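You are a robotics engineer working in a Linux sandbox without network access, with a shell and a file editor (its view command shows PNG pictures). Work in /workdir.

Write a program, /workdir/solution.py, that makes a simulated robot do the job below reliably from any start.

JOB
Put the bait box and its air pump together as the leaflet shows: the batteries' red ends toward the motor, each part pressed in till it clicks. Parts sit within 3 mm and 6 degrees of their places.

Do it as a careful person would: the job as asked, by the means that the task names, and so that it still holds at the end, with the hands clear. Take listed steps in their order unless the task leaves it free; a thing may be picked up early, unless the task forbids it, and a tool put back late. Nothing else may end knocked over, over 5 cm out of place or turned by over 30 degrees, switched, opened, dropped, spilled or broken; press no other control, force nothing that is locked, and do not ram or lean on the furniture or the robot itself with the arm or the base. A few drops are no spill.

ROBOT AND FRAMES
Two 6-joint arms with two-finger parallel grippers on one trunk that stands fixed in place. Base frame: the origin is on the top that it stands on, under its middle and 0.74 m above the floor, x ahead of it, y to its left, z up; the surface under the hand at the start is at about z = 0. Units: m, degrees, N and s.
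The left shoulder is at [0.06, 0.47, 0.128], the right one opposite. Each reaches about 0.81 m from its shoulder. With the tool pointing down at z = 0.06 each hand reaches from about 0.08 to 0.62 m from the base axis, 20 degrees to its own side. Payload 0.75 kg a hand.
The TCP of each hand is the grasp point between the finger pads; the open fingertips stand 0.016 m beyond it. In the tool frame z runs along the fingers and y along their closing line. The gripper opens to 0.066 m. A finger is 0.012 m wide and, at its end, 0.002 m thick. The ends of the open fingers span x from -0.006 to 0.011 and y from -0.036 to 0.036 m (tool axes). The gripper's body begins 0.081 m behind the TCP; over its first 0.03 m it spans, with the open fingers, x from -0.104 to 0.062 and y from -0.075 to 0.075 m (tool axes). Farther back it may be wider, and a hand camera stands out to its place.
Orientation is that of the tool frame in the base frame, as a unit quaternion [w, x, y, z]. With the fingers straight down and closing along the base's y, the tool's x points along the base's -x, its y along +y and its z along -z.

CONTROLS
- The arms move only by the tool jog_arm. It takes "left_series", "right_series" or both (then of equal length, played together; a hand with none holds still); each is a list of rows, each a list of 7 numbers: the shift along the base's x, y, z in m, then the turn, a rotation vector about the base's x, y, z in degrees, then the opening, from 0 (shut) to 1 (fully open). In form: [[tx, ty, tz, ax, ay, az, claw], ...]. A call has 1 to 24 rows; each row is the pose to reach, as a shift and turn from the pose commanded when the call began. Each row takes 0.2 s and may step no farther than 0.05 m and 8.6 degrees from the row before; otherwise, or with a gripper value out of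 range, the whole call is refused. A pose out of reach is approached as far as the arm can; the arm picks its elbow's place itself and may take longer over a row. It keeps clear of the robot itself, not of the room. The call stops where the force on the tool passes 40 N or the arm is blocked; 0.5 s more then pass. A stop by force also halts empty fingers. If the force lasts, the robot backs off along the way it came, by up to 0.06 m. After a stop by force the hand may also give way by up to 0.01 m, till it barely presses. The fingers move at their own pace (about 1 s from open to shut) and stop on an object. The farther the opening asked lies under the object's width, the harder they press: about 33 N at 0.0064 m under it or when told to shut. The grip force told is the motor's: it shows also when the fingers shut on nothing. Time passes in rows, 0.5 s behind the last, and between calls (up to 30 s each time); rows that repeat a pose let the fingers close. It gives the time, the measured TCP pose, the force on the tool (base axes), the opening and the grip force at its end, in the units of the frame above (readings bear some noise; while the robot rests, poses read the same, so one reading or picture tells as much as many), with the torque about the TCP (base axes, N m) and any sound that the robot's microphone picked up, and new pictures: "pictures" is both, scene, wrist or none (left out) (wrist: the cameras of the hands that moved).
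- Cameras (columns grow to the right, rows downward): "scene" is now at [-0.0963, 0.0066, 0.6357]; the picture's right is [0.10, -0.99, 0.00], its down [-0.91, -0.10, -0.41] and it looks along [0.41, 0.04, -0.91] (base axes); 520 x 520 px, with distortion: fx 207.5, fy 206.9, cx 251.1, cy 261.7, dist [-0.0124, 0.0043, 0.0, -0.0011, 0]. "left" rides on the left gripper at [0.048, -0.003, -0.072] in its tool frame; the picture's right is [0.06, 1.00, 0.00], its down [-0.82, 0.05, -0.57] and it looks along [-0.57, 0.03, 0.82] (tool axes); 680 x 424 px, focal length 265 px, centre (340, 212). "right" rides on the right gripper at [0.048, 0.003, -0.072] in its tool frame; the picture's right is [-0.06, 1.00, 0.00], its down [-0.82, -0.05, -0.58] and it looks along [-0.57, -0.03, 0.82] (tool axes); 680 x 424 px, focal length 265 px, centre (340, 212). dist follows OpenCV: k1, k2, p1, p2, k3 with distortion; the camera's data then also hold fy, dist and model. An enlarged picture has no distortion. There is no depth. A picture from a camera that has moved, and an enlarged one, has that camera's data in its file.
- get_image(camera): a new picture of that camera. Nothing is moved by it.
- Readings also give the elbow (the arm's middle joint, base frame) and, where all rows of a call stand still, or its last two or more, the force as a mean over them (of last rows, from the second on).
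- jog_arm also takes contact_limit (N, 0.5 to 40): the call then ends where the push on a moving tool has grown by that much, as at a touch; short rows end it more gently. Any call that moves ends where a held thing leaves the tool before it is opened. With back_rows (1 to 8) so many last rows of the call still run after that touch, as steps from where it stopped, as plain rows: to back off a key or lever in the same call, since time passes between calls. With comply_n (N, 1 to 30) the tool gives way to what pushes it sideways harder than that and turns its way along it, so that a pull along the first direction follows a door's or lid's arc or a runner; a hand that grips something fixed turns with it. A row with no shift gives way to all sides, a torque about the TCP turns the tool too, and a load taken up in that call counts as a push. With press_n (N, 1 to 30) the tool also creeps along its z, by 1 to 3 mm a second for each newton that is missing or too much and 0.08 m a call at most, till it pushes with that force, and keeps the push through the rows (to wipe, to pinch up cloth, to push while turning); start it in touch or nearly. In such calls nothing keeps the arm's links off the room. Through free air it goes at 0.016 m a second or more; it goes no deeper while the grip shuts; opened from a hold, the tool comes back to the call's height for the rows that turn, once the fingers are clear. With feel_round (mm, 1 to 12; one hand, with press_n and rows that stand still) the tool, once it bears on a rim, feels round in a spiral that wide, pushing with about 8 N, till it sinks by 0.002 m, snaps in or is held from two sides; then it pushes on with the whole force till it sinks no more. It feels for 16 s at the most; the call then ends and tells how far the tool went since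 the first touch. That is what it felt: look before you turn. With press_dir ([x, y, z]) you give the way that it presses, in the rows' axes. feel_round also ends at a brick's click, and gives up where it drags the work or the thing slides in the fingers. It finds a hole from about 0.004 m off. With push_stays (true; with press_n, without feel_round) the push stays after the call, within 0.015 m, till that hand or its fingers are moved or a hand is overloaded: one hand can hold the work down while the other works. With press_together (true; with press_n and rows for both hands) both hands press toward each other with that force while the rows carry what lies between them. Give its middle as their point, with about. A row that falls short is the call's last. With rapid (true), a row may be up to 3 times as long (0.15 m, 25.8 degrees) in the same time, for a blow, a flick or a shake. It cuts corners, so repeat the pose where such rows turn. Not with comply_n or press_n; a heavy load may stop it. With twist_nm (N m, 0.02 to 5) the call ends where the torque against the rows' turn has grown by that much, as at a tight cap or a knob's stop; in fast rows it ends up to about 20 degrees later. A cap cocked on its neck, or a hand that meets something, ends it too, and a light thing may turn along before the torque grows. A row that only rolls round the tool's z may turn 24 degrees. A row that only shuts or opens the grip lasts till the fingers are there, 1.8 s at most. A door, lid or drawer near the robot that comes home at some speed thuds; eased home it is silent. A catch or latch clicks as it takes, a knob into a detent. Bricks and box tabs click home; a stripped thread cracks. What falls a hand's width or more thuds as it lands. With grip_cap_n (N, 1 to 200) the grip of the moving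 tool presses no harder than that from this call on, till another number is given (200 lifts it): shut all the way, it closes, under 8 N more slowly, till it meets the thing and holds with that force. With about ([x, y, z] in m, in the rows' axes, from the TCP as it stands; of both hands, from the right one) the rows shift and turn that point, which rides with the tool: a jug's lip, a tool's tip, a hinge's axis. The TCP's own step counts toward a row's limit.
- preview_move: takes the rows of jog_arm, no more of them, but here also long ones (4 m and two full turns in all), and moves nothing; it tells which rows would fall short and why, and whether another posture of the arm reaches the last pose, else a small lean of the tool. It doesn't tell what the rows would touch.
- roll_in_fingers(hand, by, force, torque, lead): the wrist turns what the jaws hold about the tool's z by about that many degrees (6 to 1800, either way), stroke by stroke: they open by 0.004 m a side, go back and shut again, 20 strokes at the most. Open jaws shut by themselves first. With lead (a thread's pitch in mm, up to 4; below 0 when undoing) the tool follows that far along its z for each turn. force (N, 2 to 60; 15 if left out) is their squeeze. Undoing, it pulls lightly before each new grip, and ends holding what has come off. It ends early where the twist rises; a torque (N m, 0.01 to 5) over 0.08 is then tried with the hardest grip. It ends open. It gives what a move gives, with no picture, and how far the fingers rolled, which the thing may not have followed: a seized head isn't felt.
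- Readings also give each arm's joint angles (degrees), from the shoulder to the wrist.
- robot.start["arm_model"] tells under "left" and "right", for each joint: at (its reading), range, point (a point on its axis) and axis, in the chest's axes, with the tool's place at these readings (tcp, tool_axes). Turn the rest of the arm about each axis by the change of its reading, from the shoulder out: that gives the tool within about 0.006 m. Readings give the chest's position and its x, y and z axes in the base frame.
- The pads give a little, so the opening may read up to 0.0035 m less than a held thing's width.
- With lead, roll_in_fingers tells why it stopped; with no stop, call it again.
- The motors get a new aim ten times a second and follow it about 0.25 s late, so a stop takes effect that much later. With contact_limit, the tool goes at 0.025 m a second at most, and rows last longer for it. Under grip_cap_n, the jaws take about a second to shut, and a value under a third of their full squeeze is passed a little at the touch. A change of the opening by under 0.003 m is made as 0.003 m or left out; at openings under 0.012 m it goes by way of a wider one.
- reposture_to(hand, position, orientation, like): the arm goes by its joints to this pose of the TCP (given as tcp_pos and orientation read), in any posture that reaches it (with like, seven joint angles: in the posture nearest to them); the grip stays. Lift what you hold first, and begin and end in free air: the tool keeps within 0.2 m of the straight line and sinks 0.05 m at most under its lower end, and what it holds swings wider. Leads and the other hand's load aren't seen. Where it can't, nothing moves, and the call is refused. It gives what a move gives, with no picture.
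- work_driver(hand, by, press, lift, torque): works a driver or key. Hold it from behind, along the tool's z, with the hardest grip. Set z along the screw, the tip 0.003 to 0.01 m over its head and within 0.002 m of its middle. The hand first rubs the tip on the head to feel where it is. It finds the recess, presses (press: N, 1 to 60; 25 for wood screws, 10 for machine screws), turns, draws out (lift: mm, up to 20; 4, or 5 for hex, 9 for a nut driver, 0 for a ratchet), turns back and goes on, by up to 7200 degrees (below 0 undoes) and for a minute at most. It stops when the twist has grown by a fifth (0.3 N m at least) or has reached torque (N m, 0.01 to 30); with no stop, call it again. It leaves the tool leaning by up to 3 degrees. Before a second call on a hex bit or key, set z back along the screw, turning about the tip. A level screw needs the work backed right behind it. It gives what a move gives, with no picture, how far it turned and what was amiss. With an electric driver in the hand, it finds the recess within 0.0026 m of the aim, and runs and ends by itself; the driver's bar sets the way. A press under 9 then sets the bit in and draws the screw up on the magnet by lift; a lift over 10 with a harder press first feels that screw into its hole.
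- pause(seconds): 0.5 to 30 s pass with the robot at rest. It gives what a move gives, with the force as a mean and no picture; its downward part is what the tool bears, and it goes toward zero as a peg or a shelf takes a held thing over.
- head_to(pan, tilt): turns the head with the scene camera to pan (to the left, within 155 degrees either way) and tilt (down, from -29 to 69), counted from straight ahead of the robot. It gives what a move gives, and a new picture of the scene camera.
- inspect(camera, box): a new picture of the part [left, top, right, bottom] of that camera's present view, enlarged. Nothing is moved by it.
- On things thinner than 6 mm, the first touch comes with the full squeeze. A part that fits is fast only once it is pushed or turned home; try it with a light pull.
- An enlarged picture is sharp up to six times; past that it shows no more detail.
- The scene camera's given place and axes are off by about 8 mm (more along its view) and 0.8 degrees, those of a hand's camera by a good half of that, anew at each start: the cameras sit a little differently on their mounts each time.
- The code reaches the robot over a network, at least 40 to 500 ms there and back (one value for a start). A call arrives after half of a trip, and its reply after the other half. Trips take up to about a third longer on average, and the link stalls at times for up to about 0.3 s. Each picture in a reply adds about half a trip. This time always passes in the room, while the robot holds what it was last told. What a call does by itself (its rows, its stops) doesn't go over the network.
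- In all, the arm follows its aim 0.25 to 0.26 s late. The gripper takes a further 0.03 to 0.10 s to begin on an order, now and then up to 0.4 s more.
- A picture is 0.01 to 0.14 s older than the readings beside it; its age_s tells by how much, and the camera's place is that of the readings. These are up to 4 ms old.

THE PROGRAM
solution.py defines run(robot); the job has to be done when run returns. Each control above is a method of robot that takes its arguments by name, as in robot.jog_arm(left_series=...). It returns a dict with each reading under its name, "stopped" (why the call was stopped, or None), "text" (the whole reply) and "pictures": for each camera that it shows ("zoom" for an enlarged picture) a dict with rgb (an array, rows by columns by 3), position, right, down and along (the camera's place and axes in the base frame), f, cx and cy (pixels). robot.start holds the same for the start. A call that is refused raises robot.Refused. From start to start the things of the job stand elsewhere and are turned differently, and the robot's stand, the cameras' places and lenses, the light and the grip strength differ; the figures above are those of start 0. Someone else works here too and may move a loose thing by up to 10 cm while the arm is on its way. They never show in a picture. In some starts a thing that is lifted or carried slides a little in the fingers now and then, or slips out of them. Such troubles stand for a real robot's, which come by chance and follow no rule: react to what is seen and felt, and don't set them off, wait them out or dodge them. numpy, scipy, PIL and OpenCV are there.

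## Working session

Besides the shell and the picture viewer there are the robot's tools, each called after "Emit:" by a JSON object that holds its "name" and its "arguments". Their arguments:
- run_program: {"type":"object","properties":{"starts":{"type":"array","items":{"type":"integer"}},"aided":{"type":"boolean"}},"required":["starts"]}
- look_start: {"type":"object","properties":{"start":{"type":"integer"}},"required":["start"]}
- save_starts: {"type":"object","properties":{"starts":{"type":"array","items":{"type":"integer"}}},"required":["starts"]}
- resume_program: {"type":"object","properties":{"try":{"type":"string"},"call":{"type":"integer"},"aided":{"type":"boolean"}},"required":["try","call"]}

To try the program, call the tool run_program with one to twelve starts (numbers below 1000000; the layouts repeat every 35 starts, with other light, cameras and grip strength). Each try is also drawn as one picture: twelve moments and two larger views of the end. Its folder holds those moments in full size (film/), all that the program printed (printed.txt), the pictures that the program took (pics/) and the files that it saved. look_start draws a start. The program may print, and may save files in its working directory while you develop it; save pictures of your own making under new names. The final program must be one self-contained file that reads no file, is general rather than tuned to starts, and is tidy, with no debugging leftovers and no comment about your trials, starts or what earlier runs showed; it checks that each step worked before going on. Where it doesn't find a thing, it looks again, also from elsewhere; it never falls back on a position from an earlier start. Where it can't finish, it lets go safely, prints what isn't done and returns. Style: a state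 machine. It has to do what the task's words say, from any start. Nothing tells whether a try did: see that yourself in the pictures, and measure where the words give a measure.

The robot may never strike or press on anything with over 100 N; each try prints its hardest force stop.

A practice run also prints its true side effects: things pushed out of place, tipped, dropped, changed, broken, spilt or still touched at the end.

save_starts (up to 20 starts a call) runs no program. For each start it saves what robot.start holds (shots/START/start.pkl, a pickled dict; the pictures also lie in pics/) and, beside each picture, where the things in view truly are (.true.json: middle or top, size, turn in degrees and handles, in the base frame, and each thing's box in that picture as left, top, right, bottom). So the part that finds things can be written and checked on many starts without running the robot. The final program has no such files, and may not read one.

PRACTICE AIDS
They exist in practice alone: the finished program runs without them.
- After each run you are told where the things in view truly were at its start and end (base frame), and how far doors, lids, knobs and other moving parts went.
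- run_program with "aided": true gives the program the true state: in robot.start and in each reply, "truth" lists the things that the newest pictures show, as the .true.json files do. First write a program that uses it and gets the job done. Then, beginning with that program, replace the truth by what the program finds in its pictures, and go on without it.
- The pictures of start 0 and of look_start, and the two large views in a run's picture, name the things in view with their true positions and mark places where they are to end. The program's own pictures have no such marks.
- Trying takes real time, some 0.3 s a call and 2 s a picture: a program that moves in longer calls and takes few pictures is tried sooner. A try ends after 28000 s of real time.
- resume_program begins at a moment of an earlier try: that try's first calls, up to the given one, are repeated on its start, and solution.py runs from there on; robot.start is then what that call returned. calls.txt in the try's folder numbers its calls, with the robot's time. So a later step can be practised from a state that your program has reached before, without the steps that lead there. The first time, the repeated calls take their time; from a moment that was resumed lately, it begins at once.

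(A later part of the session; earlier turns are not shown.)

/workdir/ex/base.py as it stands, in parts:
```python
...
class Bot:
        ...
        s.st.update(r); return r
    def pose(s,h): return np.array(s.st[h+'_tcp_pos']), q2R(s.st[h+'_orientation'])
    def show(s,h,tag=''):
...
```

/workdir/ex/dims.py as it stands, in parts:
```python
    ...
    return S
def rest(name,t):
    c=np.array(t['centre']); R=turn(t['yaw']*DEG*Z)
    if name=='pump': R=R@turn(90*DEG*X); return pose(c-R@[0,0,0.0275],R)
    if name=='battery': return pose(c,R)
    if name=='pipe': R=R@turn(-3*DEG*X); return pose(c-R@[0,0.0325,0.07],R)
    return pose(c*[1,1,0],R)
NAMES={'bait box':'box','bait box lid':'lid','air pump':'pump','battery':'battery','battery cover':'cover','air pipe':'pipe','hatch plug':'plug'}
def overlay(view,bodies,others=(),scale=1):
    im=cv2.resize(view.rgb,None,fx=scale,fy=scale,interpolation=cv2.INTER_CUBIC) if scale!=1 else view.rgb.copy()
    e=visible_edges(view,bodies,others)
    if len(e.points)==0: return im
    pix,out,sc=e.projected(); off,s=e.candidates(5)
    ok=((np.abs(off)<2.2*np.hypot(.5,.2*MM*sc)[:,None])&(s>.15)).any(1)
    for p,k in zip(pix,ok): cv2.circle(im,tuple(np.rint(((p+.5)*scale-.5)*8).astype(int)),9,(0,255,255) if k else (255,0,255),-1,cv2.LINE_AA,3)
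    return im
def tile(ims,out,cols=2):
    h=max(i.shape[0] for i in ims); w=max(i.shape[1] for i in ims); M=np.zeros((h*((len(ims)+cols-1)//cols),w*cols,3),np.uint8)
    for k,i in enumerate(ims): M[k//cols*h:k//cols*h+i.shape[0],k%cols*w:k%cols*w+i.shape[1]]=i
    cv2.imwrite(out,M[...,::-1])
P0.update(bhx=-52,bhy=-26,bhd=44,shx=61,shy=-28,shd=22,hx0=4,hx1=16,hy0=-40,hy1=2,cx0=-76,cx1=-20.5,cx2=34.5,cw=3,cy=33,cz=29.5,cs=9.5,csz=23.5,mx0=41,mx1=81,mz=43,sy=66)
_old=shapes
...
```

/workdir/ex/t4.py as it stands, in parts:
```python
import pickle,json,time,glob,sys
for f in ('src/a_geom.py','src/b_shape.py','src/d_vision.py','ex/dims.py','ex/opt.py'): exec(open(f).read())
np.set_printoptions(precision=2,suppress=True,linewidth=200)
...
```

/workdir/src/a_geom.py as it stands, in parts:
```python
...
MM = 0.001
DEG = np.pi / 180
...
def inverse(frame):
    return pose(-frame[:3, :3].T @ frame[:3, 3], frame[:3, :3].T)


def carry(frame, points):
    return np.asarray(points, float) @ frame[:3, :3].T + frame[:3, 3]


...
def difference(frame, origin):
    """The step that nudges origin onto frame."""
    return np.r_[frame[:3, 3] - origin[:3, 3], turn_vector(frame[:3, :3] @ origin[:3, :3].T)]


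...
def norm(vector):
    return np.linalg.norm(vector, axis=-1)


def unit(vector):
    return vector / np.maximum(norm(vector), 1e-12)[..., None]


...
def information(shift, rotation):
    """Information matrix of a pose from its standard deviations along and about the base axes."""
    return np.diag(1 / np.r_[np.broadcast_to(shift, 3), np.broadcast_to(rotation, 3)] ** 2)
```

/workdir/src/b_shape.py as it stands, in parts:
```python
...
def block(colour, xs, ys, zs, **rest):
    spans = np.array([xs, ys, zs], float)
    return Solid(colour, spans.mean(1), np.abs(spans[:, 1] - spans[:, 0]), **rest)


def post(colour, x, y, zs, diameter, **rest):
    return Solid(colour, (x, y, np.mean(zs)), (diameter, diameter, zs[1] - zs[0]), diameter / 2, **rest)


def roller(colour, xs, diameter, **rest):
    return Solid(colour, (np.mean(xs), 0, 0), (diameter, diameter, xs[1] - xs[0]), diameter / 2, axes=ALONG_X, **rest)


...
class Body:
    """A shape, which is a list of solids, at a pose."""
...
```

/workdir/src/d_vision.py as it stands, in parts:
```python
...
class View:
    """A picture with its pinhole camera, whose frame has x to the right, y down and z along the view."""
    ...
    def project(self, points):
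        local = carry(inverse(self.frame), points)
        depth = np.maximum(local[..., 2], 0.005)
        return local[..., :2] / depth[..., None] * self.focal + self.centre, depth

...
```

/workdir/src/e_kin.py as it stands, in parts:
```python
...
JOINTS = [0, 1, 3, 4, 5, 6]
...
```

Emit:
{"name": "run_program", "arguments": {"starts": [0,13,20], "aided": true}}

```text
start 0: the program ran to its end; ended at 154 s after 160 calls; force stops 0; side effects: none; picture: runs/007_start0/film.png
truly, at the start (base frame, m): bait box middle [0.191, 0.009, 0.043], turned -178.0 degrees; bait box lid middle [0.264, 0.24, 0.019], turned -22.0 degrees; air pump middle [0.132, -0.223, 0.02], turned 55.0 degrees; battery middle [0.365, 0.028, 0.013], turned 72.0 degrees; battery middle [0.313, -0.291, 0.013], turned 130.0 degrees; battery cover middle [0.503, 0.295, 0.017], turned -48.0 degrees; air pipe middle [0.464, -0.286, 0.077], turned -91.0 degrees; hatch plug middle [0.448, -0.051, 0.015], turned 121.0 degrees; parts stand middle [0.43, -0.235, 0.025], turned -91.0 degrees
truly, at the end (base frame, m): bait box middle [0.191, 0.009, 0.043], turned -178.0 degrees; bait box lid middle [0.264, 0.24, 0.019], turned -22.0 degrees; air pump middle [0.132, -0.223, 0.02], turned 55.0 degrees; battery middle [0.365, 0.028, 0.013], turned 72.0 degrees; battery middle [0.313, -0.291, 0.013], turned 130.0 degrees; battery cover middle [0.503, 0.295, 0.017], turned -48.0 degrees; air pipe middle [0.464, -0.286, 0.077], turned -91.0 degrees; hatch plug middle [0.448, -0.051, 0.015], turned 121.0 degrees; parts stand middle [0.43, -0.235, 0.025], turned -91.0 degrees
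.7, 67.1] None
(0.002, 0, 0) t 106.9 right [0.213, -0.0038, 0.2061] [  1.5   4.4 -46.7] F [-4.2, -11.7, -5.4] w 0.0659 0.0 q [70.1, 26.4, 0.0, 57.0, 4.2, 94.9, 117.2] None
(0.002, 0, 0) t 108.2 right [0.2148, -0.0041, 0.2085] [  1.7   4.4 -46.7] F [-2.8, -8.2, -2.5] w 0.0659 0.1 q [69.9, 26.4, 0.0, 56.5, 4.2, 95.2, 117.1] None
(-0.002, 0, 0) t 109.5 right [0.2148, -0.004, 0.2085] [  1.7   4.4 -46.7] F [-1.5, -3.4, -1.1] w 0.0659 0.1 q [69.9, 26.4, 0.0, 56.5, 4.2, 95.2, 117.1] None
(-0.002, 0, 0) t 110.8 right [0.2137, -0.0036, 0.2085] [  1.7   4.4 -46.7] F [2.8, 5.0, 3.9] w 0.0659 0.0 q [70.1, 26.4, 0.0, 56.4, 4.2, 95.2, 117.2] None
(0, 0.002, 0) t 112.0 right [0.2133, -0.0032, 0.2081] [  1.7   4.4 -46.7] F [-2.8, -8.1, -2.0] w 0.0659 0.1 q [70.2, 26.4, 0.0, 56.5, 4.2, 95.2, 117.2] None
(0, -0.002, 0) t 113.3 right [0.2132, -0.0034, 0.2074] [  1.5   4.4 -46.7] F [3.4, 7.9, 4.8] w 0.0659 0.0 q [70.2, 26.4, 0.0, 56.6, 4.2, 95.1, 117.2] None
(0, 0, -0.002) t 114.6 right [0.2131, -0.0031, 0.2051] [  1.5   4.2 -46.7] F [3.6, 8.7, 5.5] w 0.0659 0.0 q [70.2, 26.4, 0.0, 57.0, 4.2, 94.8, 117.2] None
(0, 0, 0.002) t 115.9 right [0.2127, -0.0037, 0.2051] [  1.3   4.4 -46.7] F [-3.9, -12.0, -6.7] w 0.0659 0.0 q [70.2, 26.4, 0.0, 57.1, 4.2, 94.9, 117.2] None
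(0.002, 0, 0) t 131.1 right [0.1734, -0.0225, 0.1805] [ 15.7  13.2 -99.5] F [0.7, 4.2, 2.9] w 0.0659 0.1 q [75.2, 8.5, 0.0, 90.2, 1.6, 63.2, 175.1] None
(0.002, 0, 0) t 132.3 right [0.1754, -0.023, 0.1806] [ 15.7  13.2 -99.5] F [-0.9, 0.9, 0.3] w 0.0659 0.1 q [74.9, 8.5, 0.0, 90.3, 1.7, 63.2, 174.8] None
(-0.002, 0, 0) t 133.6 right [0.1754, -0.023, 0.1806] [ 15.7  13.2 -99.5] F [1.5, 1.4, 0.4] w 0.0659 0.0 q [74.9, 8.5, 0.0, 90.3, 1.7, 63.1, 174.8] None
(-0.002, 0, 0) t 134.8 right [0.1733, -0.0221, 0.1808] [ 15.7  13.4 -99.5] F [0.9, 1.9, 2.5] w 0.0659 0.1 q [75.1, 8.5, 0.0, 90.3, 1.7, 63.1, 175.0] None
(0, 0.002, 0) t 136.1 right [0.1728, -0.0222, 0.1805] [ 15.7  13.4 -99.5] F [-2.1, -9.2, -3.9] w 0.0659 0.1 q [75.2, 8.5, 0.0, 90.3, 1.7, 63.1, 175.1] None
(0, -0.002, 0) t 137.3 right [0.1727, -0.022, 0.1807] [ 15.7  13.4 -99.5] F [-0.5, -1.3, -0.9] w 0.0659 0.0 q [75.2, 8.5, 0.0, 90.2, 1.7, 63.1, 175.2] None
(0, 0, -0.002) t 138.6 right [0.1722, -0.0212, 0.1808] [ 16.   13.5 -99.6] F [1.3, 3.8, 2.2] w 0.0659 0.0 q [75.3, 8.5, 0.0, 90.2, 1.7, 62.9, 175.2] None
(0, 0, 0.002) t 139.9 right [0.1722, -0.0213, 0.1803] [ 16.   13.5 -99.6] F [0.5, -1.4, -2.1] w 0.0659 0.1 q [75.3, 8.5, 0.0, 90.3, 1.7, 62.9, 175.2] None

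start 13: the program ran to its end; ended at 181 s after 160 calls; force stops 0; side effects: none; picture: runs/007_start13/film.png
truly, at the start (base frame, m): bait box middle [0.193, 0.001, 0.043], turned 0.0 degrees; bait box lid middle [0.254, 0.228, 0.019], turned 74.0 degrees; air pump middle [0.152, -0.161, 0.02], turned -21.0 degrees; battery middle [0.257, -0.288, 0.013], turned -48.0 degrees; battery middle [0.338, 0.029, 0.013], turned 175.0 degrees; battery cover middle [0.445, -0.017, 0.017], turned 141.0 degrees; air pipe middle [0.455, -0.206, 0.077], turned -79.0 degrees; hatch plug middle [0.425, 0.12, 0.015], turned 111.0 degrees; parts stand middle [0.411, -0.163, 0.025], turned -79.0 degrees; bait box leaflet middle [0.649, 0.04, 0.133], turned -90.0 degrees
truly, at the end (base frame, m): bait box middle [0.193, 0.001, 0.043], turned 0.0 degrees; bait box lid middle [0.254, 0.228, 0.019], turned 74.0 degrees; air pump middle [0.152, -0.161, 0.02], turned -21.0 degrees; battery middle [0.257, -0.288, 0.013], turned -48.0 degrees; battery middle [0.338, 0.029, 0.013], turned 175.0 degrees; battery cover middle [0.445, -0.017, 0.017], turned 141.0 degrees; air pipe middle [0.455, -0.206, 0.077], turned -79.0 degrees; hatch plug middle [0.425, 0.12, 0.015], turned 111.0 degrees; parts stand middle [0.411, -0.163, 0.025], turned -79.0 degrees
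None
(0.002, 0, 0) t 118.3 right [0.1739, 0.0153, 0.2073] [ -2.8  -5.6 -45.4] F [-3.5, -15.9, -6.7] w 0.066 0.1 q [78.7, 34.2, 0.0, 43.6, -5.0, 105.9, 123.0] None
(0.002, 0, 0) t 119.8 right [0.1758, 0.0162, 0.2075] [ -2.7  -5.5 -45.7] F [-3.2, -15.3, -5.1] w 0.066 0.1 q [78.5, 34.6, 0.0, 42.9, -5.0, 106.1, 122.9] None
(-0.002, 0, 0) t 121.2 right [0.1759, 0.0162, 0.2075] [ -2.7  -5.7 -45.7] F [-1.4, -7.3, -1.2] w 0.066 0.0 q [78.5, 34.6, 0.0, 42.9, -5.0, 106.1, 122.9] None
(-0.002, 0, 0) t 122.7 right [0.1742, 0.0167, 0.2083] [ -2.7  -5.7 -45.6] F [-0.5, -2.6, 0.2] w 0.066 0.0 q [78.7, 34.7, 0.0, 42.5, -5.0, 106.3, 123.0] None
(0, 0.002, 0) t 124.3 right [0.1741, 0.018, 0.2075] [ -2.8  -5.7 -45.6] F [-2.7, -16.1, -6.4] w 0.066 0.1 q [78.7, 35.2, 0.0, 41.8, -5.0, 106.6, 123.0] None
(0, -0.002, 0) t 125.8 right [0.1742, 0.0175, 0.2044] [ -3.2  -5.7 -45.6] F [1.9, 9.1, 5.0] w 0.066 0.1 q [78.8, 35.3, 0.0, 42.3, -5.0, 106.5, 123.1] None
(0, 0, -0.002) t 127.4 right [0.174, 0.0177, 0.201] [ -3.4  -5.8 -45.4] F [2.8, 12.9, 4.7] w 0.066 0.1 q [78.8, 35.3, 0.0, 42.9, -5.0, 106.0, 123.1] None
(0, 0, 0.002) t 128.9 right [0.174, 0.0174, 0.2022] [ -3.4  -5.8 -45.4] F [-1.4, -8.9, -5.3] w 0.066 0.0 q [78.8, 35.2, 0.0, 42.9, -5.0, 106.2, 123.1] None
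(0.002, 0, 0) t 149.6 right [0.1529, -0.0482, 0.2436] [  6.2 -21.2  32.5] F [0.2, -8.3, -4.8] w 0.066 0.0 q [85.4, 4.6, 0.0, 84.1, -17.5, 78.4, 54.1] None
(0.002, 0, 0) t 151.2 right [0.1552, -0.0481, 0.2438] [  6.1 -21.2  32.4] F [-0.7, -8.9, -4.3] w 0.066 0.1 q [85.1, 4.7, 0.0, 83.9, -17.5, 78.4, 53.9] None
(-0.002, 0, 0) t 152.7 right [0.1553, -0.0476, 0.244] [  6.  -21.2  32.3] F [-1.0, -9.0, -4.2] w 0.066 0.1 q [85.1, 4.8, 0.0, 83.8, -17.5, 78.5, 53.9] None
(-0.002, 0, 0) t 154.2 right [0.1528, -0.0471, 0.2441] [  6.1 -21.2  32.4] F [0.3, -4.3, -3.0] w 0.066 0.1 q [85.4, 4.8, 0.0, 83.7, -17.5, 78.5, 54.1] None
(0, 0.002, 0) t 155.7 right [0.1528, -0.0468, 0.244] [  6.1 -21.2  32.4] F [0.9, -9.3, -4.6] w 0.066 0.0 q [85.5, 4.9, 0.0, 83.6, -17.5, 78.6, 54.1] None
(0, -0.002, 0) t 157.2 right [0.1527, -0.0466, 0.2441] [  6.1 -21.2  32.4] F [0.3, -5.0, -2.2] w 0.066 0.0 q [85.5, 4.9, 0.0, 83.6, -17.5, 78.6, 54.2] None
(0, 0, -0.002) t 158.6 right [0.1527, -0.0466, 0.2441] [  6.1 -21.2  32.4] F [0.1, 1.0, 1.4] w 0.066 0.1 q [85.5, 4.9, 0.0, 83.6, -17.5, 78.6, 54.2] None
(0, 0, 0.002) t 160.1 right [0.1527, -0.0466, 0.2439] [  6.1 -21.2  32.4] F [0.2, -4.8, -3.2] w 0.066 0.1 q [85.5, 4.9, 0.0, 83.6, -17.5, 78.6, 54.2] None

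start 20: the program ran to its end; ended at 150 s after 160 calls; force stops 0; side effects: none; picture: runs/007_start20/film.png
truly, at the start (base frame, m): bait box middle [0.249, 0.003, 0.043], turned -178.0 degrees; bait box lid middle [0.069, 0.232, 0.019], turned 104.0 degrees; air pump middle [0.217, -0.326, 0.02], turned -1.0 degrees; battery middle [0.084, -0.012, 0.013], turned -112.0 degrees; battery middle [0.252, -0.434, 0.013], turned -156.0 degrees; battery cover middle [0.278, 0.163, 0.017], turned 68.0 degrees; air pipe middle [0.366, -0.257, 0.077], turned -117.0 degrees; hatch plug middle [0.426, 0.073, 0.015], turned -157.0 degrees; parts stand middle [0.357, -0.196, 0.025], turned -117.0 degrees
truly, at the end (base frame, m): bait box middle [0.249, 0.003, 0.043], turned -178.0 degrees; bait box lid middle [0.069, 0.232, 0.019], turned 104.0 degrees; air pump middle [0.217, -0.326, 0.02], turned -1.0 degrees; battery middle [0.084, -0.012, 0.013], turned -112.0 degrees; battery middle [0.252, -0.434, 0.013], turned -156.0 degrees; battery cover middle [0.278, 0.163, 0.017], turned 68.0 degrees; air pipe middle [0.366, -0.257, 0.077], turned -117.0 degrees; hatch plug middle [0.426, 0.073, 0.015], turned -157.0 degrees; parts stand middle [0.357, -0.196, 0.025], turned -117.0 degrees
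9, 142.1] None
(0.002, 0, 0) t 97.2 right [0.2851, -0.1134, 0.2458] [ 21.5 -14.5 105.9] F [-7.0, -6.8, -4.5] w 0.0659 0.2 q [48.6, 3.8, 0.0, 84.8, 19.8, 80.6, -60.2] None
(0.002, 0, 0) t 98.3 right [0.2868, -0.1131, 0.2458] [ 21.5 -14.5 105.9] F [-7.0, -5.6, -5.8] w 0.0659 0.1 q [48.5, 4.2, 0.0, 84.4, 19.8, 80.8, -60.3] None
(-0.002, 0, 0) t 99.4 right [0.2876, -0.1132, 0.2459] [ 21.6 -14.6 105.8] F [-3.6, -4.1, -2.5] w 0.0659 0.1 q [48.4, 4.2, 0.0, 84.3, 19.8, 80.9, -60.4] None
(-0.002, 0, 0) t 100.4 right [0.2861, -0.1124, 0.2459] [ 21.7 -14.5 105.9] F [1.6, 1.0, 0.5] w 0.0659 0.0 q [48.6, 4.2, 0.0, 84.3, 19.8, 80.9, -60.3] None
(0, 0.002, 0) t 101.4 right [0.2844, -0.1113, 0.2462] [ 21.7 -14.5 105.9] F [-0.3, -2.5, 0.5] w 0.0659 0.1 q [48.9, 4.2, 0.0, 84.3, 19.8, 80.8, -60.0] None
(0, -0.002, 0) t 102.4 right [0.2844, -0.1113, 0.2461] [ 21.7 -14.5 105.9] F [3.8, 2.3, 3.3] w 0.0659 0.1 q [48.9, 4.2, 0.0, 84.3, 19.8, 80.8, -60.0] None
(0, 0, -0.002) t 103.6 right [0.2837, -0.1122, 0.2429] [ 21.8 -14.1 105.9] F [3.9, 5.1, 3.8] w 0.0659 0.1 q [48.9, 4.2, 0.0, 84.9, 19.8, 80.6, -60.0] None
(0, 0, 0.002) t 104.6 right [0.2838, -0.1121, 0.2428] [ 21.8 -14.1 105.9] F [1.0, 1.2, -0.6] w 0.0659 0.1 q [48.9, 4.2, 0.0, 84.9, 19.8, 80.5, -60.1] None
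(0.002, 0, 0) t 122.0 right [0.157, -0.0456, 0.2315] [  2.2 -24.1  13.7] F [0.1, 4.9, -2.5] w 0.0659 0.1 q [87.6, 9.4, 0.0, 80.6, -23.4, 84.2, 75.0] None
(0.002, 0, 0) t 123.0 right [0.1594, -0.0462, 0.232] [  2.  -24.1  13.4] F [-0.1, 6.9, -0.9] w 0.0659 0.1 q [87.2, 9.4, 0.0, 80.6, -23.4, 84.2, 74.7] None
(-0.002, 0, 0) t 124.0 right [0.1595, -0.0462, 0.2323] [  2.  -24.1  13.4] F [1.0, 3.0, -2.3] w 0.0659 0.1 q [87.2, 9.4, 0.0, 80.5, -23.4, 84.2, 74.7] None
(-0.002, 0, 0) t 125.0 right [0.1575, -0.0458, 0.2325] [  2.2 -24.1  13.4] F [0.6, 4.7, -2.3] w 0.0659 0.0 q [87.5, 9.4, 0.0, 80.5, -23.4, 84.2, 74.9] None
(0, 0.002, 0) t 126.0 right [0.1567, -0.045, 0.2335] [  2.4 -24.2  13.5] F [0.5, -1.4, -5.6] w 0.0659 0.0 q [87.6, 9.4, 0.0, 80.4, -23.4, 84.2, 75.0] None
(0, -0.002, 0) t 127.0 right [0.1567, -0.0449, 0.2338] [  2.4 -24.2  13.5] F [0.5, 5.2, -0.7] w 0.0659 0.0 q [87.6, 9.3, 0.0, 80.3, -23.4, 84.2, 75.0] None
(0, 0, -0.002) t 128.1 right [0.1567, -0.045, 0.234] [  2.4 -24.2  13.3] F [0.6, 10.1, 3.8] w 0.0659 0.0 q [87.6, 9.3, 0.0, 80.3, -23.4, 84.2, 75.2] None
(0, 0, 0.002) t 129.1 right [0.1566, -0.0451, 0.234] [  2.4 -24.2  13.3] F [0.8, 13.3, 2.4] w 0.0659 0.1 q [87.6, 9.3, 0.0, 80.4, -23.4, 84.2, 75.2] None
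```

```bash
cd /workdir; cat > src/c_parts.py <<'EOF'

# ---------------------------------------------------------------- the parts, in mm

def cradle(x, wings):
    """A black end wall of a battery bay with its low side walls."""
    return [block(DARK, (x - 1.2, x + 1.2), (-16, 16), (10, 30)),
            *(block(DARK, np.add(wings, x), (side * 13.6, side * 16), (10, 24)) for side in (1, -1))]


SHAPES = {
    'box': [block(PALE, (-100, 100), (-70, 70), (0, 84), corner=14, bevel=4)],
    'lid': [block(GREEN, (-101, 101), (-71, 71), (7, 14), corner=13,
                  holes=(post(GREEN, -52, -26, (6.99, 14.01), 45), post(GREEN, 61, -28, (6.99, 14.01), 23))),
            block(GREEN, (4, 16), (-40, 2), (11, 38), bevel=3)],
    'pump': [block(YELLOW, (-82, 82), (-20, 20), (0, 10), bevel=2),
             block(YELLOW, (40, 82), (-20, 20), (10, 44), bevel=4),
             post(OTHER, 61, 0, (44, 55), 6, traced=False),
             *cradle(-77.2, (0, 9.4)), *cradle(-22, (-9.4, 9.4)), *cradle(33.2, (-9.4, 0))],
    'battery': [roller(BLUE, (-23, 11.5), 26), roller(RED, (11.5, 22.5), 26)],
    'cover': [block(DARK, (-60, 60), (-20, 20), (0, 33.5), bevel=0.8)],
    'plug': [post(RED, 0, 0, (0, 8), 42, bevel=0.6), post(RED, 0, 0, (8, 11), 54, bevel=0.6),
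             post(RED, 0, 0, (11, 29), 21.5, bevel=0.6)],
    'pipe': [block(PALE, (-6, 6), (-6, 72.5), (128, 140), bevel=2.3), post(PALE, 0, 0, (50, 128), 6),
             post(PALE, 0, 66, (115, 128), 13.5)],
}


class Finger:
    """The outline that one fingertip shows to its own hand's camera."""
    traced, holes, colour = True, (), DARK
    CORNERS = np.array([[-17.8, 4.5, -30], [-1.4, 0, 16], [8.4, 0, 16], [8.4, 1.9, 16], [14.7, 14.5, -14]]) * MM
    HULLS = (np.array([[-1.4, 0, 16], [8.4, 0, 16], [-1.4, 2, 16], [8.4, 2, 16], [-26, 6, -52], [-26, 26, -52],
                       [21, 5, -40], [21, 25, -40]]) * MM,
             np.array([[x, y, z] for x, z in ((20, -37), (27, -47), (30, -54), (27, -61), (10, -60))
                       for y in (5, 26.5)]) * MM)

    def __init__(self, side, opening):
        self.corners, *self.hulls = [(points + opening / 2 * Y) * (1, side, 1) for points in (self.CORNERS, *self.HULLS)]

    def outline(self, eye, step, hollow=False):
        points, normals = [], []
        for first, last in (self.corners[:2], self.corners[1:3], self.corners[3:]):
            share = np.linspace(0.08, 0.92, int(norm(last - first) / step))[:, None]
            points.append(first + share * (last - first))
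            normal = unit(np.cross(last - first, points[-1] - eye))
            normals.append(normal * np.sign(normal @ (first - self.corners.mean(0)))[:, None])
        return np.vstack(points), np.vstack(normals)

    def hit(self, eye, rays):
        return np.full(len(rays), np.inf)

EOF
cat > ex/dev.py <<'EOF'
import pickle,json,time,glob,sys,os
os.chdir('/workdir')
for f in sorted(glob.glob('src/[a-e]_*.py')): exec(compile(open(f).read(),f,'exec'))
_d=open('ex/dims.py').read(); exec(_d[_d.index('def rest'):_d.index('P0.update')]); exec(open('ex/opt.py').read())
np.set_printoptions(precision=2,suppress=True,linewidth=200)
U=np.r_[[MM]*3,[DEG]*3]
def toolof(st,h):
    q=st[h+'_orientation']; return pose(st[h+'_tcp_pos'],Rotation.from_quat([*q[1:],q[0]]).as_matrix())
def finger_mask(v,tool,w):
    m=np.zeros(v.rgb.shape[:2],np.uint8)
    for s in (1,-1):
        for h in Finger(s,w).hulls:
            cv2.fillConvexPoly(m,cv2.convexHull(np.clip(v.project(carry(tool,h))[0],-9e3,9e3).astype(np.int32)),1)
    return cv2.dilate(m,np.ones((7,7),np.uint8))>0
EOF
cat > ex/t6.py <<'EOF'
exec(open('/workdir/ex/dev.py').read())
out={};ims=[]
for s in (0,13,20):
    T=json.load(open(f'shots/{s}/pics/000_scene.true.json'))['things']
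    W=[Body(NAMES[t['name']],SHAPES[NAMES[t['name']]],rest(NAMES[t['name']],t)) for t in T if t['name'] in NAMES and 'pipe' not in t['name']]
    V=[]
    for h in ('left','right'):
        d=pickle.load(open(f'runs/007_start{s}/{h}f.pkl','rb')); v=View(d['pic']); v.frame=inverse(toolof(d['st'],h))@v.frame
        r=fit([Body('f',[Finger(1,.066),Finger(-1,.066)])],np.eye(4),information(3.5*MM,.4*DEG),[v]); mount=inverse(r.frame)@v.frame
        print(s,h,r.share,difference(r.frame,np.eye(4))/U); corr=np.eye(4)
        for f in sorted(glob.glob(f'runs/007_start{s}/{h}[0-9]*.pkl')):
            d=pickle.load(open(f,'rb')); v=View(d['pic']); F=toolof(d['st'],h); v.frame=F@mount; v.masked=finger_mask(v,F,.066)
            if len(V)==0: im=v.rgb.copy(); im[v.masked]=im[v.masked]//2+[0,60,0]; ims.append(im)
            r=fit(W,F,information(6*MM,3.5*DEG),[v]); true=F@inverse(r.frame)@F; v.frame=true@mount
            V.append(dict(f=f,h=h,v=v,F=F,true=true,mount=mount,q=np.radians(d['st'][h+'_joint angles'])[JOINTS],share=r.share))
    for it in range(5):
        good=[o['v'] for o in V if o['share']>.6 and '_' not in o['f'].split('/')[-1]]
        for i,b in enumerate(W):
            r=fit([b],b.frame,information([2*MM,2*MM,.01*MM],[.002*DEG,.002*DEG,1*DEG]),good,[c for c in W if c is not b],search=False); W[i]=b.at(r.frame)
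        for o in V:
            r=fit(W,o['true'],information(4*MM,2*DEG),[o['v']],search=it==2); o['true']=o['true']@inverse(r.frame)@o['true']; o['v'].frame=o['true']@o['mount']; o['share']=r.share; o['sd']=np.sqrt(np.diag(np.linalg.inv(r.evidence+information(.1,1))))
    for o in V:
        if s==0: print(o['f'][-12:],'%.2f'%o['share'],difference(o['true'],o['F'])/U,o['sd']/U,o['q']/DEG)
    ims.append(overlay(V[3]['v'],W))
    out[s]=[{k:o[k] for k in o if k!='v'} for o in V]
pickle.dump(out,open('/tmp/kin.pkl','wb')); tile(ims,'v/a.png')
EOF
python3 ex/t6.py
```

```text
0 left 0.9062499999999997 [-0.29 -1.88  0.55 -0.11  0.09  0.2 ]
0 right 1.0 [-2.61 -0.63  1.35  0.12 -0.04 -0.24]
0/left00.pkl 0.84 [-3.45 -5.48  1.86 -0.42 -2.44 -2.2 ] [0.23 0.17 0.27 0.05 0.05 0.03] [ 69.6 -54.7 146.6 -18.5  55.3  32.1]
0/left01.pkl 0.88 [-3.14 -6.18 -1.45 -1.29 -1.44 -1.65] [0.31 0.19 0.14 0.04 0.07 0.02] [ 74.   26.8  45.9  -0.1 108.4  62.4]
0/left02.pkl 0.83 [-3.61 -5.85 -0.48 -0.49 -2.33 -2.34] [0.3  0.25 0.3  0.07 0.06 0.05] [ 73.3 -42.7 134.7 -17.5  70.6  48.7]
0/left03.pkl 0.88 [-3.56 -5.62 -1.58 -1.58 -1.32 -1.71] [0.39 0.4  0.34 0.08 0.08 0.04] [78.   6.6 69.4 -0.5 96.9  4.1]
0/left04.pkl 0.89 [-2.24 -4.6  -2.49 -0.9  -1.48 -1.83] [0.32 0.25 0.22 0.05 0.07 0.02] [ 54.3   3.3  80.   -1.7 108.6 -11.1]
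0/left05.pkl 0.81 [-1.47 -2.57 -1.84 -1.11 -2.26 -1.21] [0.35 0.32 0.35 0.08 0.06 0.04] [ 50.2 -11.6 101.2  21.6  73.8 -52.7]
0/left06.pkl 0.91 [-3.02 -5.33 -2.14 -0.68 -0.81 -2.31] [0.28 0.29 0.2  0.06 0.06 0.03] [ 76.2  -4.4  99.5 -18.8  97.4 -55.7]
0/left07.pkl 0.78 [-2.25 -2.87 -2.07 -1.25 -2.53 -1.34] [0.21 0.2  0.24 0.07 0.05 0.04] [ 58.6 -10.  116.1  24.3  52.8 -50.9]
left07_0.pkl 0.77 [-2.13 -2.79 -1.74 -1.22 -2.58 -1.37] [0.22 0.19 0.24 0.07 0.05 0.04] [ 58.3 -10.1 116.3  24.7  52.6 -51.4]
left07_1.pkl 0.74 [-2.11 -2.53 -1.84 -1.18 -2.56 -1.26] [0.22 0.2  0.24 0.07 0.05 0.04] [ 58.  -10.1 116.3  24.8  52.6 -51.7]
left07_2.pkl 0.72 [-2.24 -2.56 -1.97 -1.22 -2.52 -1.29] [0.22 0.2  0.24 0.07 0.05 0.04] [ 58.  -10.1 116.3  24.8  52.6 -51.5]
left07_3.pkl 0.74 [-1.94 -2.58 -1.72 -1.19 -2.54 -1.37] [0.22 0.2  0.24 0.07 0.05 0.04] [ 58.4 -10.1 116.3  24.7  52.6 -51.1]
left07_4.pkl 0.78 [-2.12 -2.51 -1.91 -1.09 -2.54 -1.3 ] [0.22 0.2  0.24 0.07 0.05 0.04] [ 58.4 -10.4 116.5  24.7  52.6 -51.1]
left07_5.pkl 0.75 [-2.25 -2.54 -1.91 -1.08 -2.56 -1.28] [0.22 0.2  0.24 0.07 0.05 0.04] [ 58.4 -10.4 116.5  24.7  52.6 -51.1]
left07_6.pkl 0.77 [-2.18 -2.66 -1.78 -1.1  -2.61 -1.26] [0.22 0.2  0.24 0.07 0.05 0.04] [ 58.4 -10.5 116.6  24.7  52.4 -51.1]
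left07_7.pkl 0.76 [-2.25 -2.61 -1.76 -1.08 -2.59 -1.26] [0.22 0.2  0.24 0.07 0.05 0.04] [ 58.5 -10.5 116.6  24.7  52.4 -51. ]
0/left08.pkl 0.89 [-2.03 -4.6  -2.97 -0.9  -1.08 -1.9 ] [0.21 0.19 0.13 0.05 0.05 0.02] [ 53.9  24.7  65.5  -5.6 114.5 -13.4]
0/left09.pkl 0.91 [-3.45 -4.59 -1.67 -1.59 -1.82 -1.62] [0.27 0.3  0.2  0.08 0.06 0.03] [ 67.1  12.9  74.1   8.5  83.1 -37. ]
0/left10.pkl 0.85 [-0.36 -1.82  0.07  0.15 -2.16 -1.74] [0.3  0.18 0.23 0.05 0.07 0.04] [ 33.1 -27.8 124.5   8.7  70.7 -36.9]
0/left11.pkl 0.84 [-4.37 -6.35 -2.1  -1.29 -1.65 -1.92] [0.38 0.2  0.25 0.06 0.13 0.04] [79.3 20.8 67.2 -3.2 88.1 30.2]
0/left12.pkl 0.99 [-1.44 -4.81 -1.73 -0.52 -1.98 -1.84] [0.33 0.52 0.23 0.12 0.08 0.04] [53.  -6.4 99.8  1.  88.4 50.7]
0/left13.pkl 0.91 [-3.85 -6.01 -1.74 -1.31 -1.75 -1.47] [0.27 0.19 0.19 0.04 0.06 0.02] [ 72.2  26.4  46.8   4.  106.6  96.9]
0/left14.pkl 0.89 [-1.99 -4.2  -1.23 -0.58 -2.2  -1.95] [0.4  0.35 0.32 0.09 0.09 0.05] [ 50.1 -12.2 104.4  -0.7  84.8  25.7]
0/left15.pkl 0.94 [-2.73 -6.13 -2.17 -1.51 -1.62 -1.49] [0.24 0.15 0.11 0.03 0.06 0.02] [ 68.   33.7  45.    8.9 105.9  66.8]
left15_0.pkl 0.93 [-3.24 -5.64 -2.33 -1.4  -1.6  -1.43] [0.25 0.15 0.12 0.03 0.06 0.02] [ 68.   34.3  43.8   9.  106.3  66.8]
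left15_1.pkl 0.93 [-3.14 -5.65 -2.45 -1.49 -1.58 -1.41] [0.24 0.15 0.12 0.03 0.06 0.02] [ 67.9  34.8  43.    9.  106.6  66.8]
left15_2.pkl 0.94 [-3.27 -5.62 -2.37 -1.5  -1.56 -1.47] [0.25 0.16 0.11 0.03 0.06 0.02] [ 67.9  34.8  43.    9.  106.7  66.9]
left15_3.pkl 0.94 [-3.15 -5.43 -2.36 -1.49 -1.57 -1.44] [0.24 0.15 0.11 0.03 0.06 0.02] [ 68.1  34.8  43.    9.  106.7  67.1]
left15_4.pkl 0.91 [-3.32 -5.62 -2.91 -1.33 -1.55 -1.39] [0.24 0.15 0.12 0.03 0.06 0.02] [ 68.1  34.8  43.4   9.  106.5  67.1]
left15_5.pkl 0.96 [-3.   -5.85 -2.02 -1.44 -1.5  -1.55] [0.24 0.15 0.11 0.03 0.06 0.02] [ 68.1  34.8  43.1   9.  106.5  67.1]
left15_6.pkl 0.95 [-3.05 -5.73 -2.14 -1.5  -1.52 -1.44] [0.24 0.15 0.11 0.03 0.06 0.02] [ 68.1  34.8  43.1   9.1 106.5  67.1]
left15_7.pkl 0.93 [-3.06 -5.72 -2.6  -1.49 -1.56 -1.47] [0.25 0.15 0.12 0.03 0.06 0.02] [ 68.1  34.8  42.9   9.1 106.7  67.1]
0/left16.pkl 0.99 [-2.09 -4.17 -1.55 -0.62 -2.06 -1.91] [0.44 0.51 0.38 0.11 0.1  0.04] [ 54.5 -15.5 101.   -0.7  93.3  55.1]
0/left17.pkl 0.86 [-3.57 -6.51 -1.42 -0.89 -1.34 -2.21] [0.21 0.15 0.16 0.04 0.05 0.02] [ 82.5  27.8  56.9 -12.6  97.7  96.2]
0/left18.pkl 0.98 [-2.13 -3.59 -2.98 -0.45 -2.27 -1.31] [0.37 0.37 0.16 0.09 0.08 0.03] [ 28.2  12.5  82.1  16.2 108.8  35.6]
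0/left19.pkl 0.95 [-2.49 -6.   -2.48 -0.99 -1.81 -1.64] [0.26 0.2  0.17 0.07 0.07 0.03] [ 70.4  23.7  63.7   7.2  90.2 112.6]
0/left20.pkl 0.97 [-1.19 -3.76 -0.86 -0.4  -1.91 -2.06] [0.28 0.82 0.23 0.26 0.07 0.04] [ 49.7 -11.3 111.4   0.3  79.8 129.7]
0/left21.pkl 0.92 [-2.58 -6.46 -2.   -0.78 -1.58 -2.  ] [0.31 0.23 0.17 0.08 0.08 0.04] [ 73.7  26.   60.8  -2.1  94.1 115.2]
/right00.pkl 0.77 [ 4.36 -5.85 -1.47 -2.08 -0.22  5.59] [0.38 0.37 0.29 0.11 0.1  0.04] [ 49.   -8.3 108.7  19.2  95.9  50.2]
/right01.pkl 0.89 [ 7.29 -6.4  -1.89 -2.84 -1.9   4.77] [0.21 0.15 0.1  0.03 0.06 0.02] [75.6 27.7 58.5  0.9 94.7 78.4]
/right02.pkl 0.85 [ 8.78 -5.97 -1.35 -3.36 -2.37  4.56] [0.2  0.15 0.14 0.03 0.05 0.02] [ 83.6  19.4  70.5 -10.   87.3  71.5]
/right03.pkl 0.89 [ 3.49 -6.47 -4.51 -1.84 -1.83  5.32] [0.26 0.2  0.13 0.05 0.07 0.02] [56.2 18.5 70.3 22.8 91.3 88.2]
/right04.pkl 0.75 [-0.01 -4.45 -0.68 -2.02 -0.83  5.36] [0.64 0.51 0.46 0.12 0.14 0.04] [ 29.4 -12.3 102.1  25.2 103.3  63.8]
/right05.pkl 0.91 [ 6.   -5.2  -3.53 -2.62 -2.04  4.63] [0.24 0.18 0.13 0.05 0.06 0.02] [ 68.4  28.5  51.    8.4  98.  109.7]
/right06.pkl 0.93 [ 3.93 -5.13 -4.68 -1.57 -1.38  4.77] [0.36 0.23 0.19 0.05 0.08 0.02] [ 48.8  29.6  43.8  28.5 109.7  88.4]
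/right07.pkl 0.87 [ 6.84 -6.11 -3.46 -2.99 -1.92  4.72] [0.28 0.18 0.14 0.05 0.07 0.02] [ 70.5  26.4  56.8   4.4  95.  117.2]
ight07_0.pkl 0.87 [ 6.38 -5.59 -1.94 -2.88 -1.87  4.77] [0.28 0.18 0.14 0.05 0.07 0.02] [ 70.1  26.4  57.    4.2  94.9 117.2]
ight07_1.pkl 0.86 [ 6.12 -5.61 -2.9  -2.9  -1.86  4.74] [0.28 0.18 0.15 0.05 0.07 0.02] [ 69.9  26.4  56.5   4.2  95.2 117.1]
ight07_2.pkl 0.87 [ 6.13 -5.67 -2.89 -2.9  -1.86  4.74] [0.28 0.18 0.15 0.05 0.07 0.02] [ 69.9  26.4  56.5   4.2  95.2 117.1]
ight07_3.pkl 0.86 [ 6.17 -5.7  -3.1  -2.91 -1.87  4.78] [0.28 0.18 0.15 0.05 0.07 0.02] [ 70.1  26.4  56.4   4.2  95.2 117.2]
ight07_4.pkl 0.88 [ 6.05 -5.93 -2.86 -2.91 -1.84  4.77] [0.28 0.18 0.14 0.05 0.07 0.02] [ 70.2  26.4  56.5   4.2  95.2 117.2]
ight07_5.pkl 0.87 [ 6.07 -5.72 -3.05 -2.9  -1.86  4.77] [0.28 0.18 0.14 0.05 0.07 0.02] [ 70.2  26.4  56.6   4.2  95.1 117.2]
ight07_6.pkl 0.87 [ 6.17 -5.96 -3.   -2.89 -1.74  4.77] [0.28 0.18 0.14 0.05 0.07 0.02] [ 70.2  26.4  57.    4.2  94.8 117.2]
ight07_7.pkl 0.86 [ 6.31 -6.   -2.8  -2.9  -1.87  4.77] [0.28 0.18 0.14 0.05 0.07 0.02] [ 70.2  26.4  57.1   4.2  94.9 117.2]
/right08.pkl 0.76 [ 3.71 -9.28 -5.34 -2.08 -1.    5.42] [1.55 1.36 1.03 0.44 0.45 0.16] [ 36.3 -41.2 132.8  23.8  83.9  97. ]
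/right09.pkl 0.80 [ 5.89 -6.01 -5.35 -2.82 -2.84  5.52] [0.24 0.2  0.18 0.06 0.07 0.03] [ 69.8   7.8  89.7   9.1  70.6 143.8]
/right10.pkl 0.83 [ 6.23 -5.58 -5.23 -3.46 -3.49  5.13] [0.18 0.18 0.14 0.05 0.05 0.02] [ 76.3   8.5  89.7   0.9  63.  175.2]
/right11.pkl 0.83 [ 6.42 -5.4  -5.32 -3.49 -3.47  5.11] [0.18 0.18 0.15 0.05 0.05 0.02] [ 76.3   8.5  89.9   0.7  63.  175.2]
/right12.pkl 0.83 [ 6.32 -5.46 -5.08 -3.45 -3.5   5.18] [0.18 0.18 0.14 0.05 0.05 0.02] [ 76.1   8.5  90.2   0.9  62.7 175.2]
/right13.pkl 0.83 [ 6.28 -5.59 -4.9  -3.47 -3.51  5.14] [0.18 0.18 0.15 0.05 0.05 0.02] [ 76.    8.5  90.2   0.9  63.2 175.3]
/right14.pkl 0.84 [ 6.15 -5.64 -5.34 -3.4  -3.46  5.18] [0.18 0.18 0.15 0.05 0.05 0.02] [ 75.8   8.5  90.2   1.1  63.2 175.3]
/right15.pkl 0.83 [ 6.03 -5.79 -5.18 -3.45 -3.41  5.14] [0.18 0.18 0.14 0.05 0.05 0.02] [ 75.5   8.5  90.2   1.5  63.2 175.3]
ight15_0.pkl 0.83 [ 5.98 -5.46 -5.13 -3.37 -3.46  5.18] [0.18 0.18 0.14 0.05 0.05 0.02] [ 75.2   8.5  90.2   1.6  63.2 175.1]
ight15_1.pkl 0.84 [ 5.8  -5.5  -5.24 -3.37 -3.45  5.17] [0.18 0.18 0.14 0.05 0.05 0.02] [ 74.9   8.5  90.3   1.7  63.2 174.8]
ight15_2.pkl 0.83 [ 5.83 -5.5  -5.24 -3.35 -3.44  5.17] [0.18 0.18 0.14 0.05 0.05 0.02] [ 74.9   8.5  90.3   1.7  63.1 174.8]
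ight15_3.pkl 0.84 [ 6.16 -5.66 -5.41 -3.36 -3.48  5.14] [0.18 0.18 0.14 0.05 0.05 0.02] [ 75.1   8.5  90.3   1.7  63.1 175. ]
ight15_4.pkl 0.83 [ 5.95 -5.31 -5.12 -3.33 -3.47  5.12] [0.18 0.18 0.14 0.05 0.05 0.02] [ 75.2   8.5  90.3   1.7  63.1 175.1]
ight15_5.pkl 0.83 [ 6.12 -5.38 -5.13 -3.31 -3.46  5.12] [0.18 0.18 0.14 0.05 0.05 0.02] [ 75.2   8.5  90.2   1.7  63.1 175.2]
ight15_6.pkl 0.83 [ 6.1  -5.5  -5.13 -3.43 -3.41  5.23] [0.18 0.18 0.14 0.05 0.05 0.02] [ 75.3   8.5  90.2   1.7  62.9 175.2]
ight15_7.pkl 0.83 [ 6.02 -5.6  -5.2  -3.46 -3.42  5.23] [0.18 0.18 0.14 0.05 0.05 0.02] [ 75.3   8.5  90.3   1.7  62.9 175.2]
/right16.pkl 0.83 [ 6.24 -5.83 -5.23 -3.39 -3.35  5.18] [0.18 0.18 0.15 0.05 0.05 0.02] [ 74.9   8.5  90.3   1.9  63.8 175.2]
/right17.pkl 0.82 [ 6.12 -5.7  -5.08 -3.37 -3.31  5.22] [0.18 0.19 0.15 0.05 0.05 0.02] [ 74.6   8.5  90.    2.1  64.4 175.2]
/right18.pkl 0.82 [ 6.06 -5.73 -5.25 -3.51 -3.42  5.16] [0.18 0.19 0.15 0.05 0.05 0.02] [ 74.5   8.6  89.6   2.2  64.8 175.4]
/right19.pkl 0.84 [ 6.13 -5.52 -5.29 -3.38 -3.27  5.2 ] [0.18 0.19 0.14 0.05 0.05 0.02] [ 74.3   8.7  89.2   2.4  65.  175.4]
/right20.pkl 0.85 [ 6.01 -5.74 -5.38 -3.42 -3.38  5.13] [0.18 0.19 0.14 0.06 0.05 0.02] [ 74.2   8.7  89.2   2.5  65.  175.4]
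/right21.pkl 0.84 [ 5.9  -5.75 -5.09 -3.39 -3.31  5.27] [0.18 0.19 0.14 0.06 0.05 0.02] [ 74.    8.7  89.2   2.7  65.1 175.5]
13 left 1.0 [4.5  2.22 0.27 0.11 0.09 0.07]
13 right 0.9687499999999998 [-3.66 -5.87 -2.69 -0.07  0.06  0.01]
20 left 0.9687499999999998 [-3.68 -0.81  9.08  0.26  0.01 -0.23]
20 right 1.0 [-4.42  1.06  4.08  0.07 -0.01 -0.12]
```

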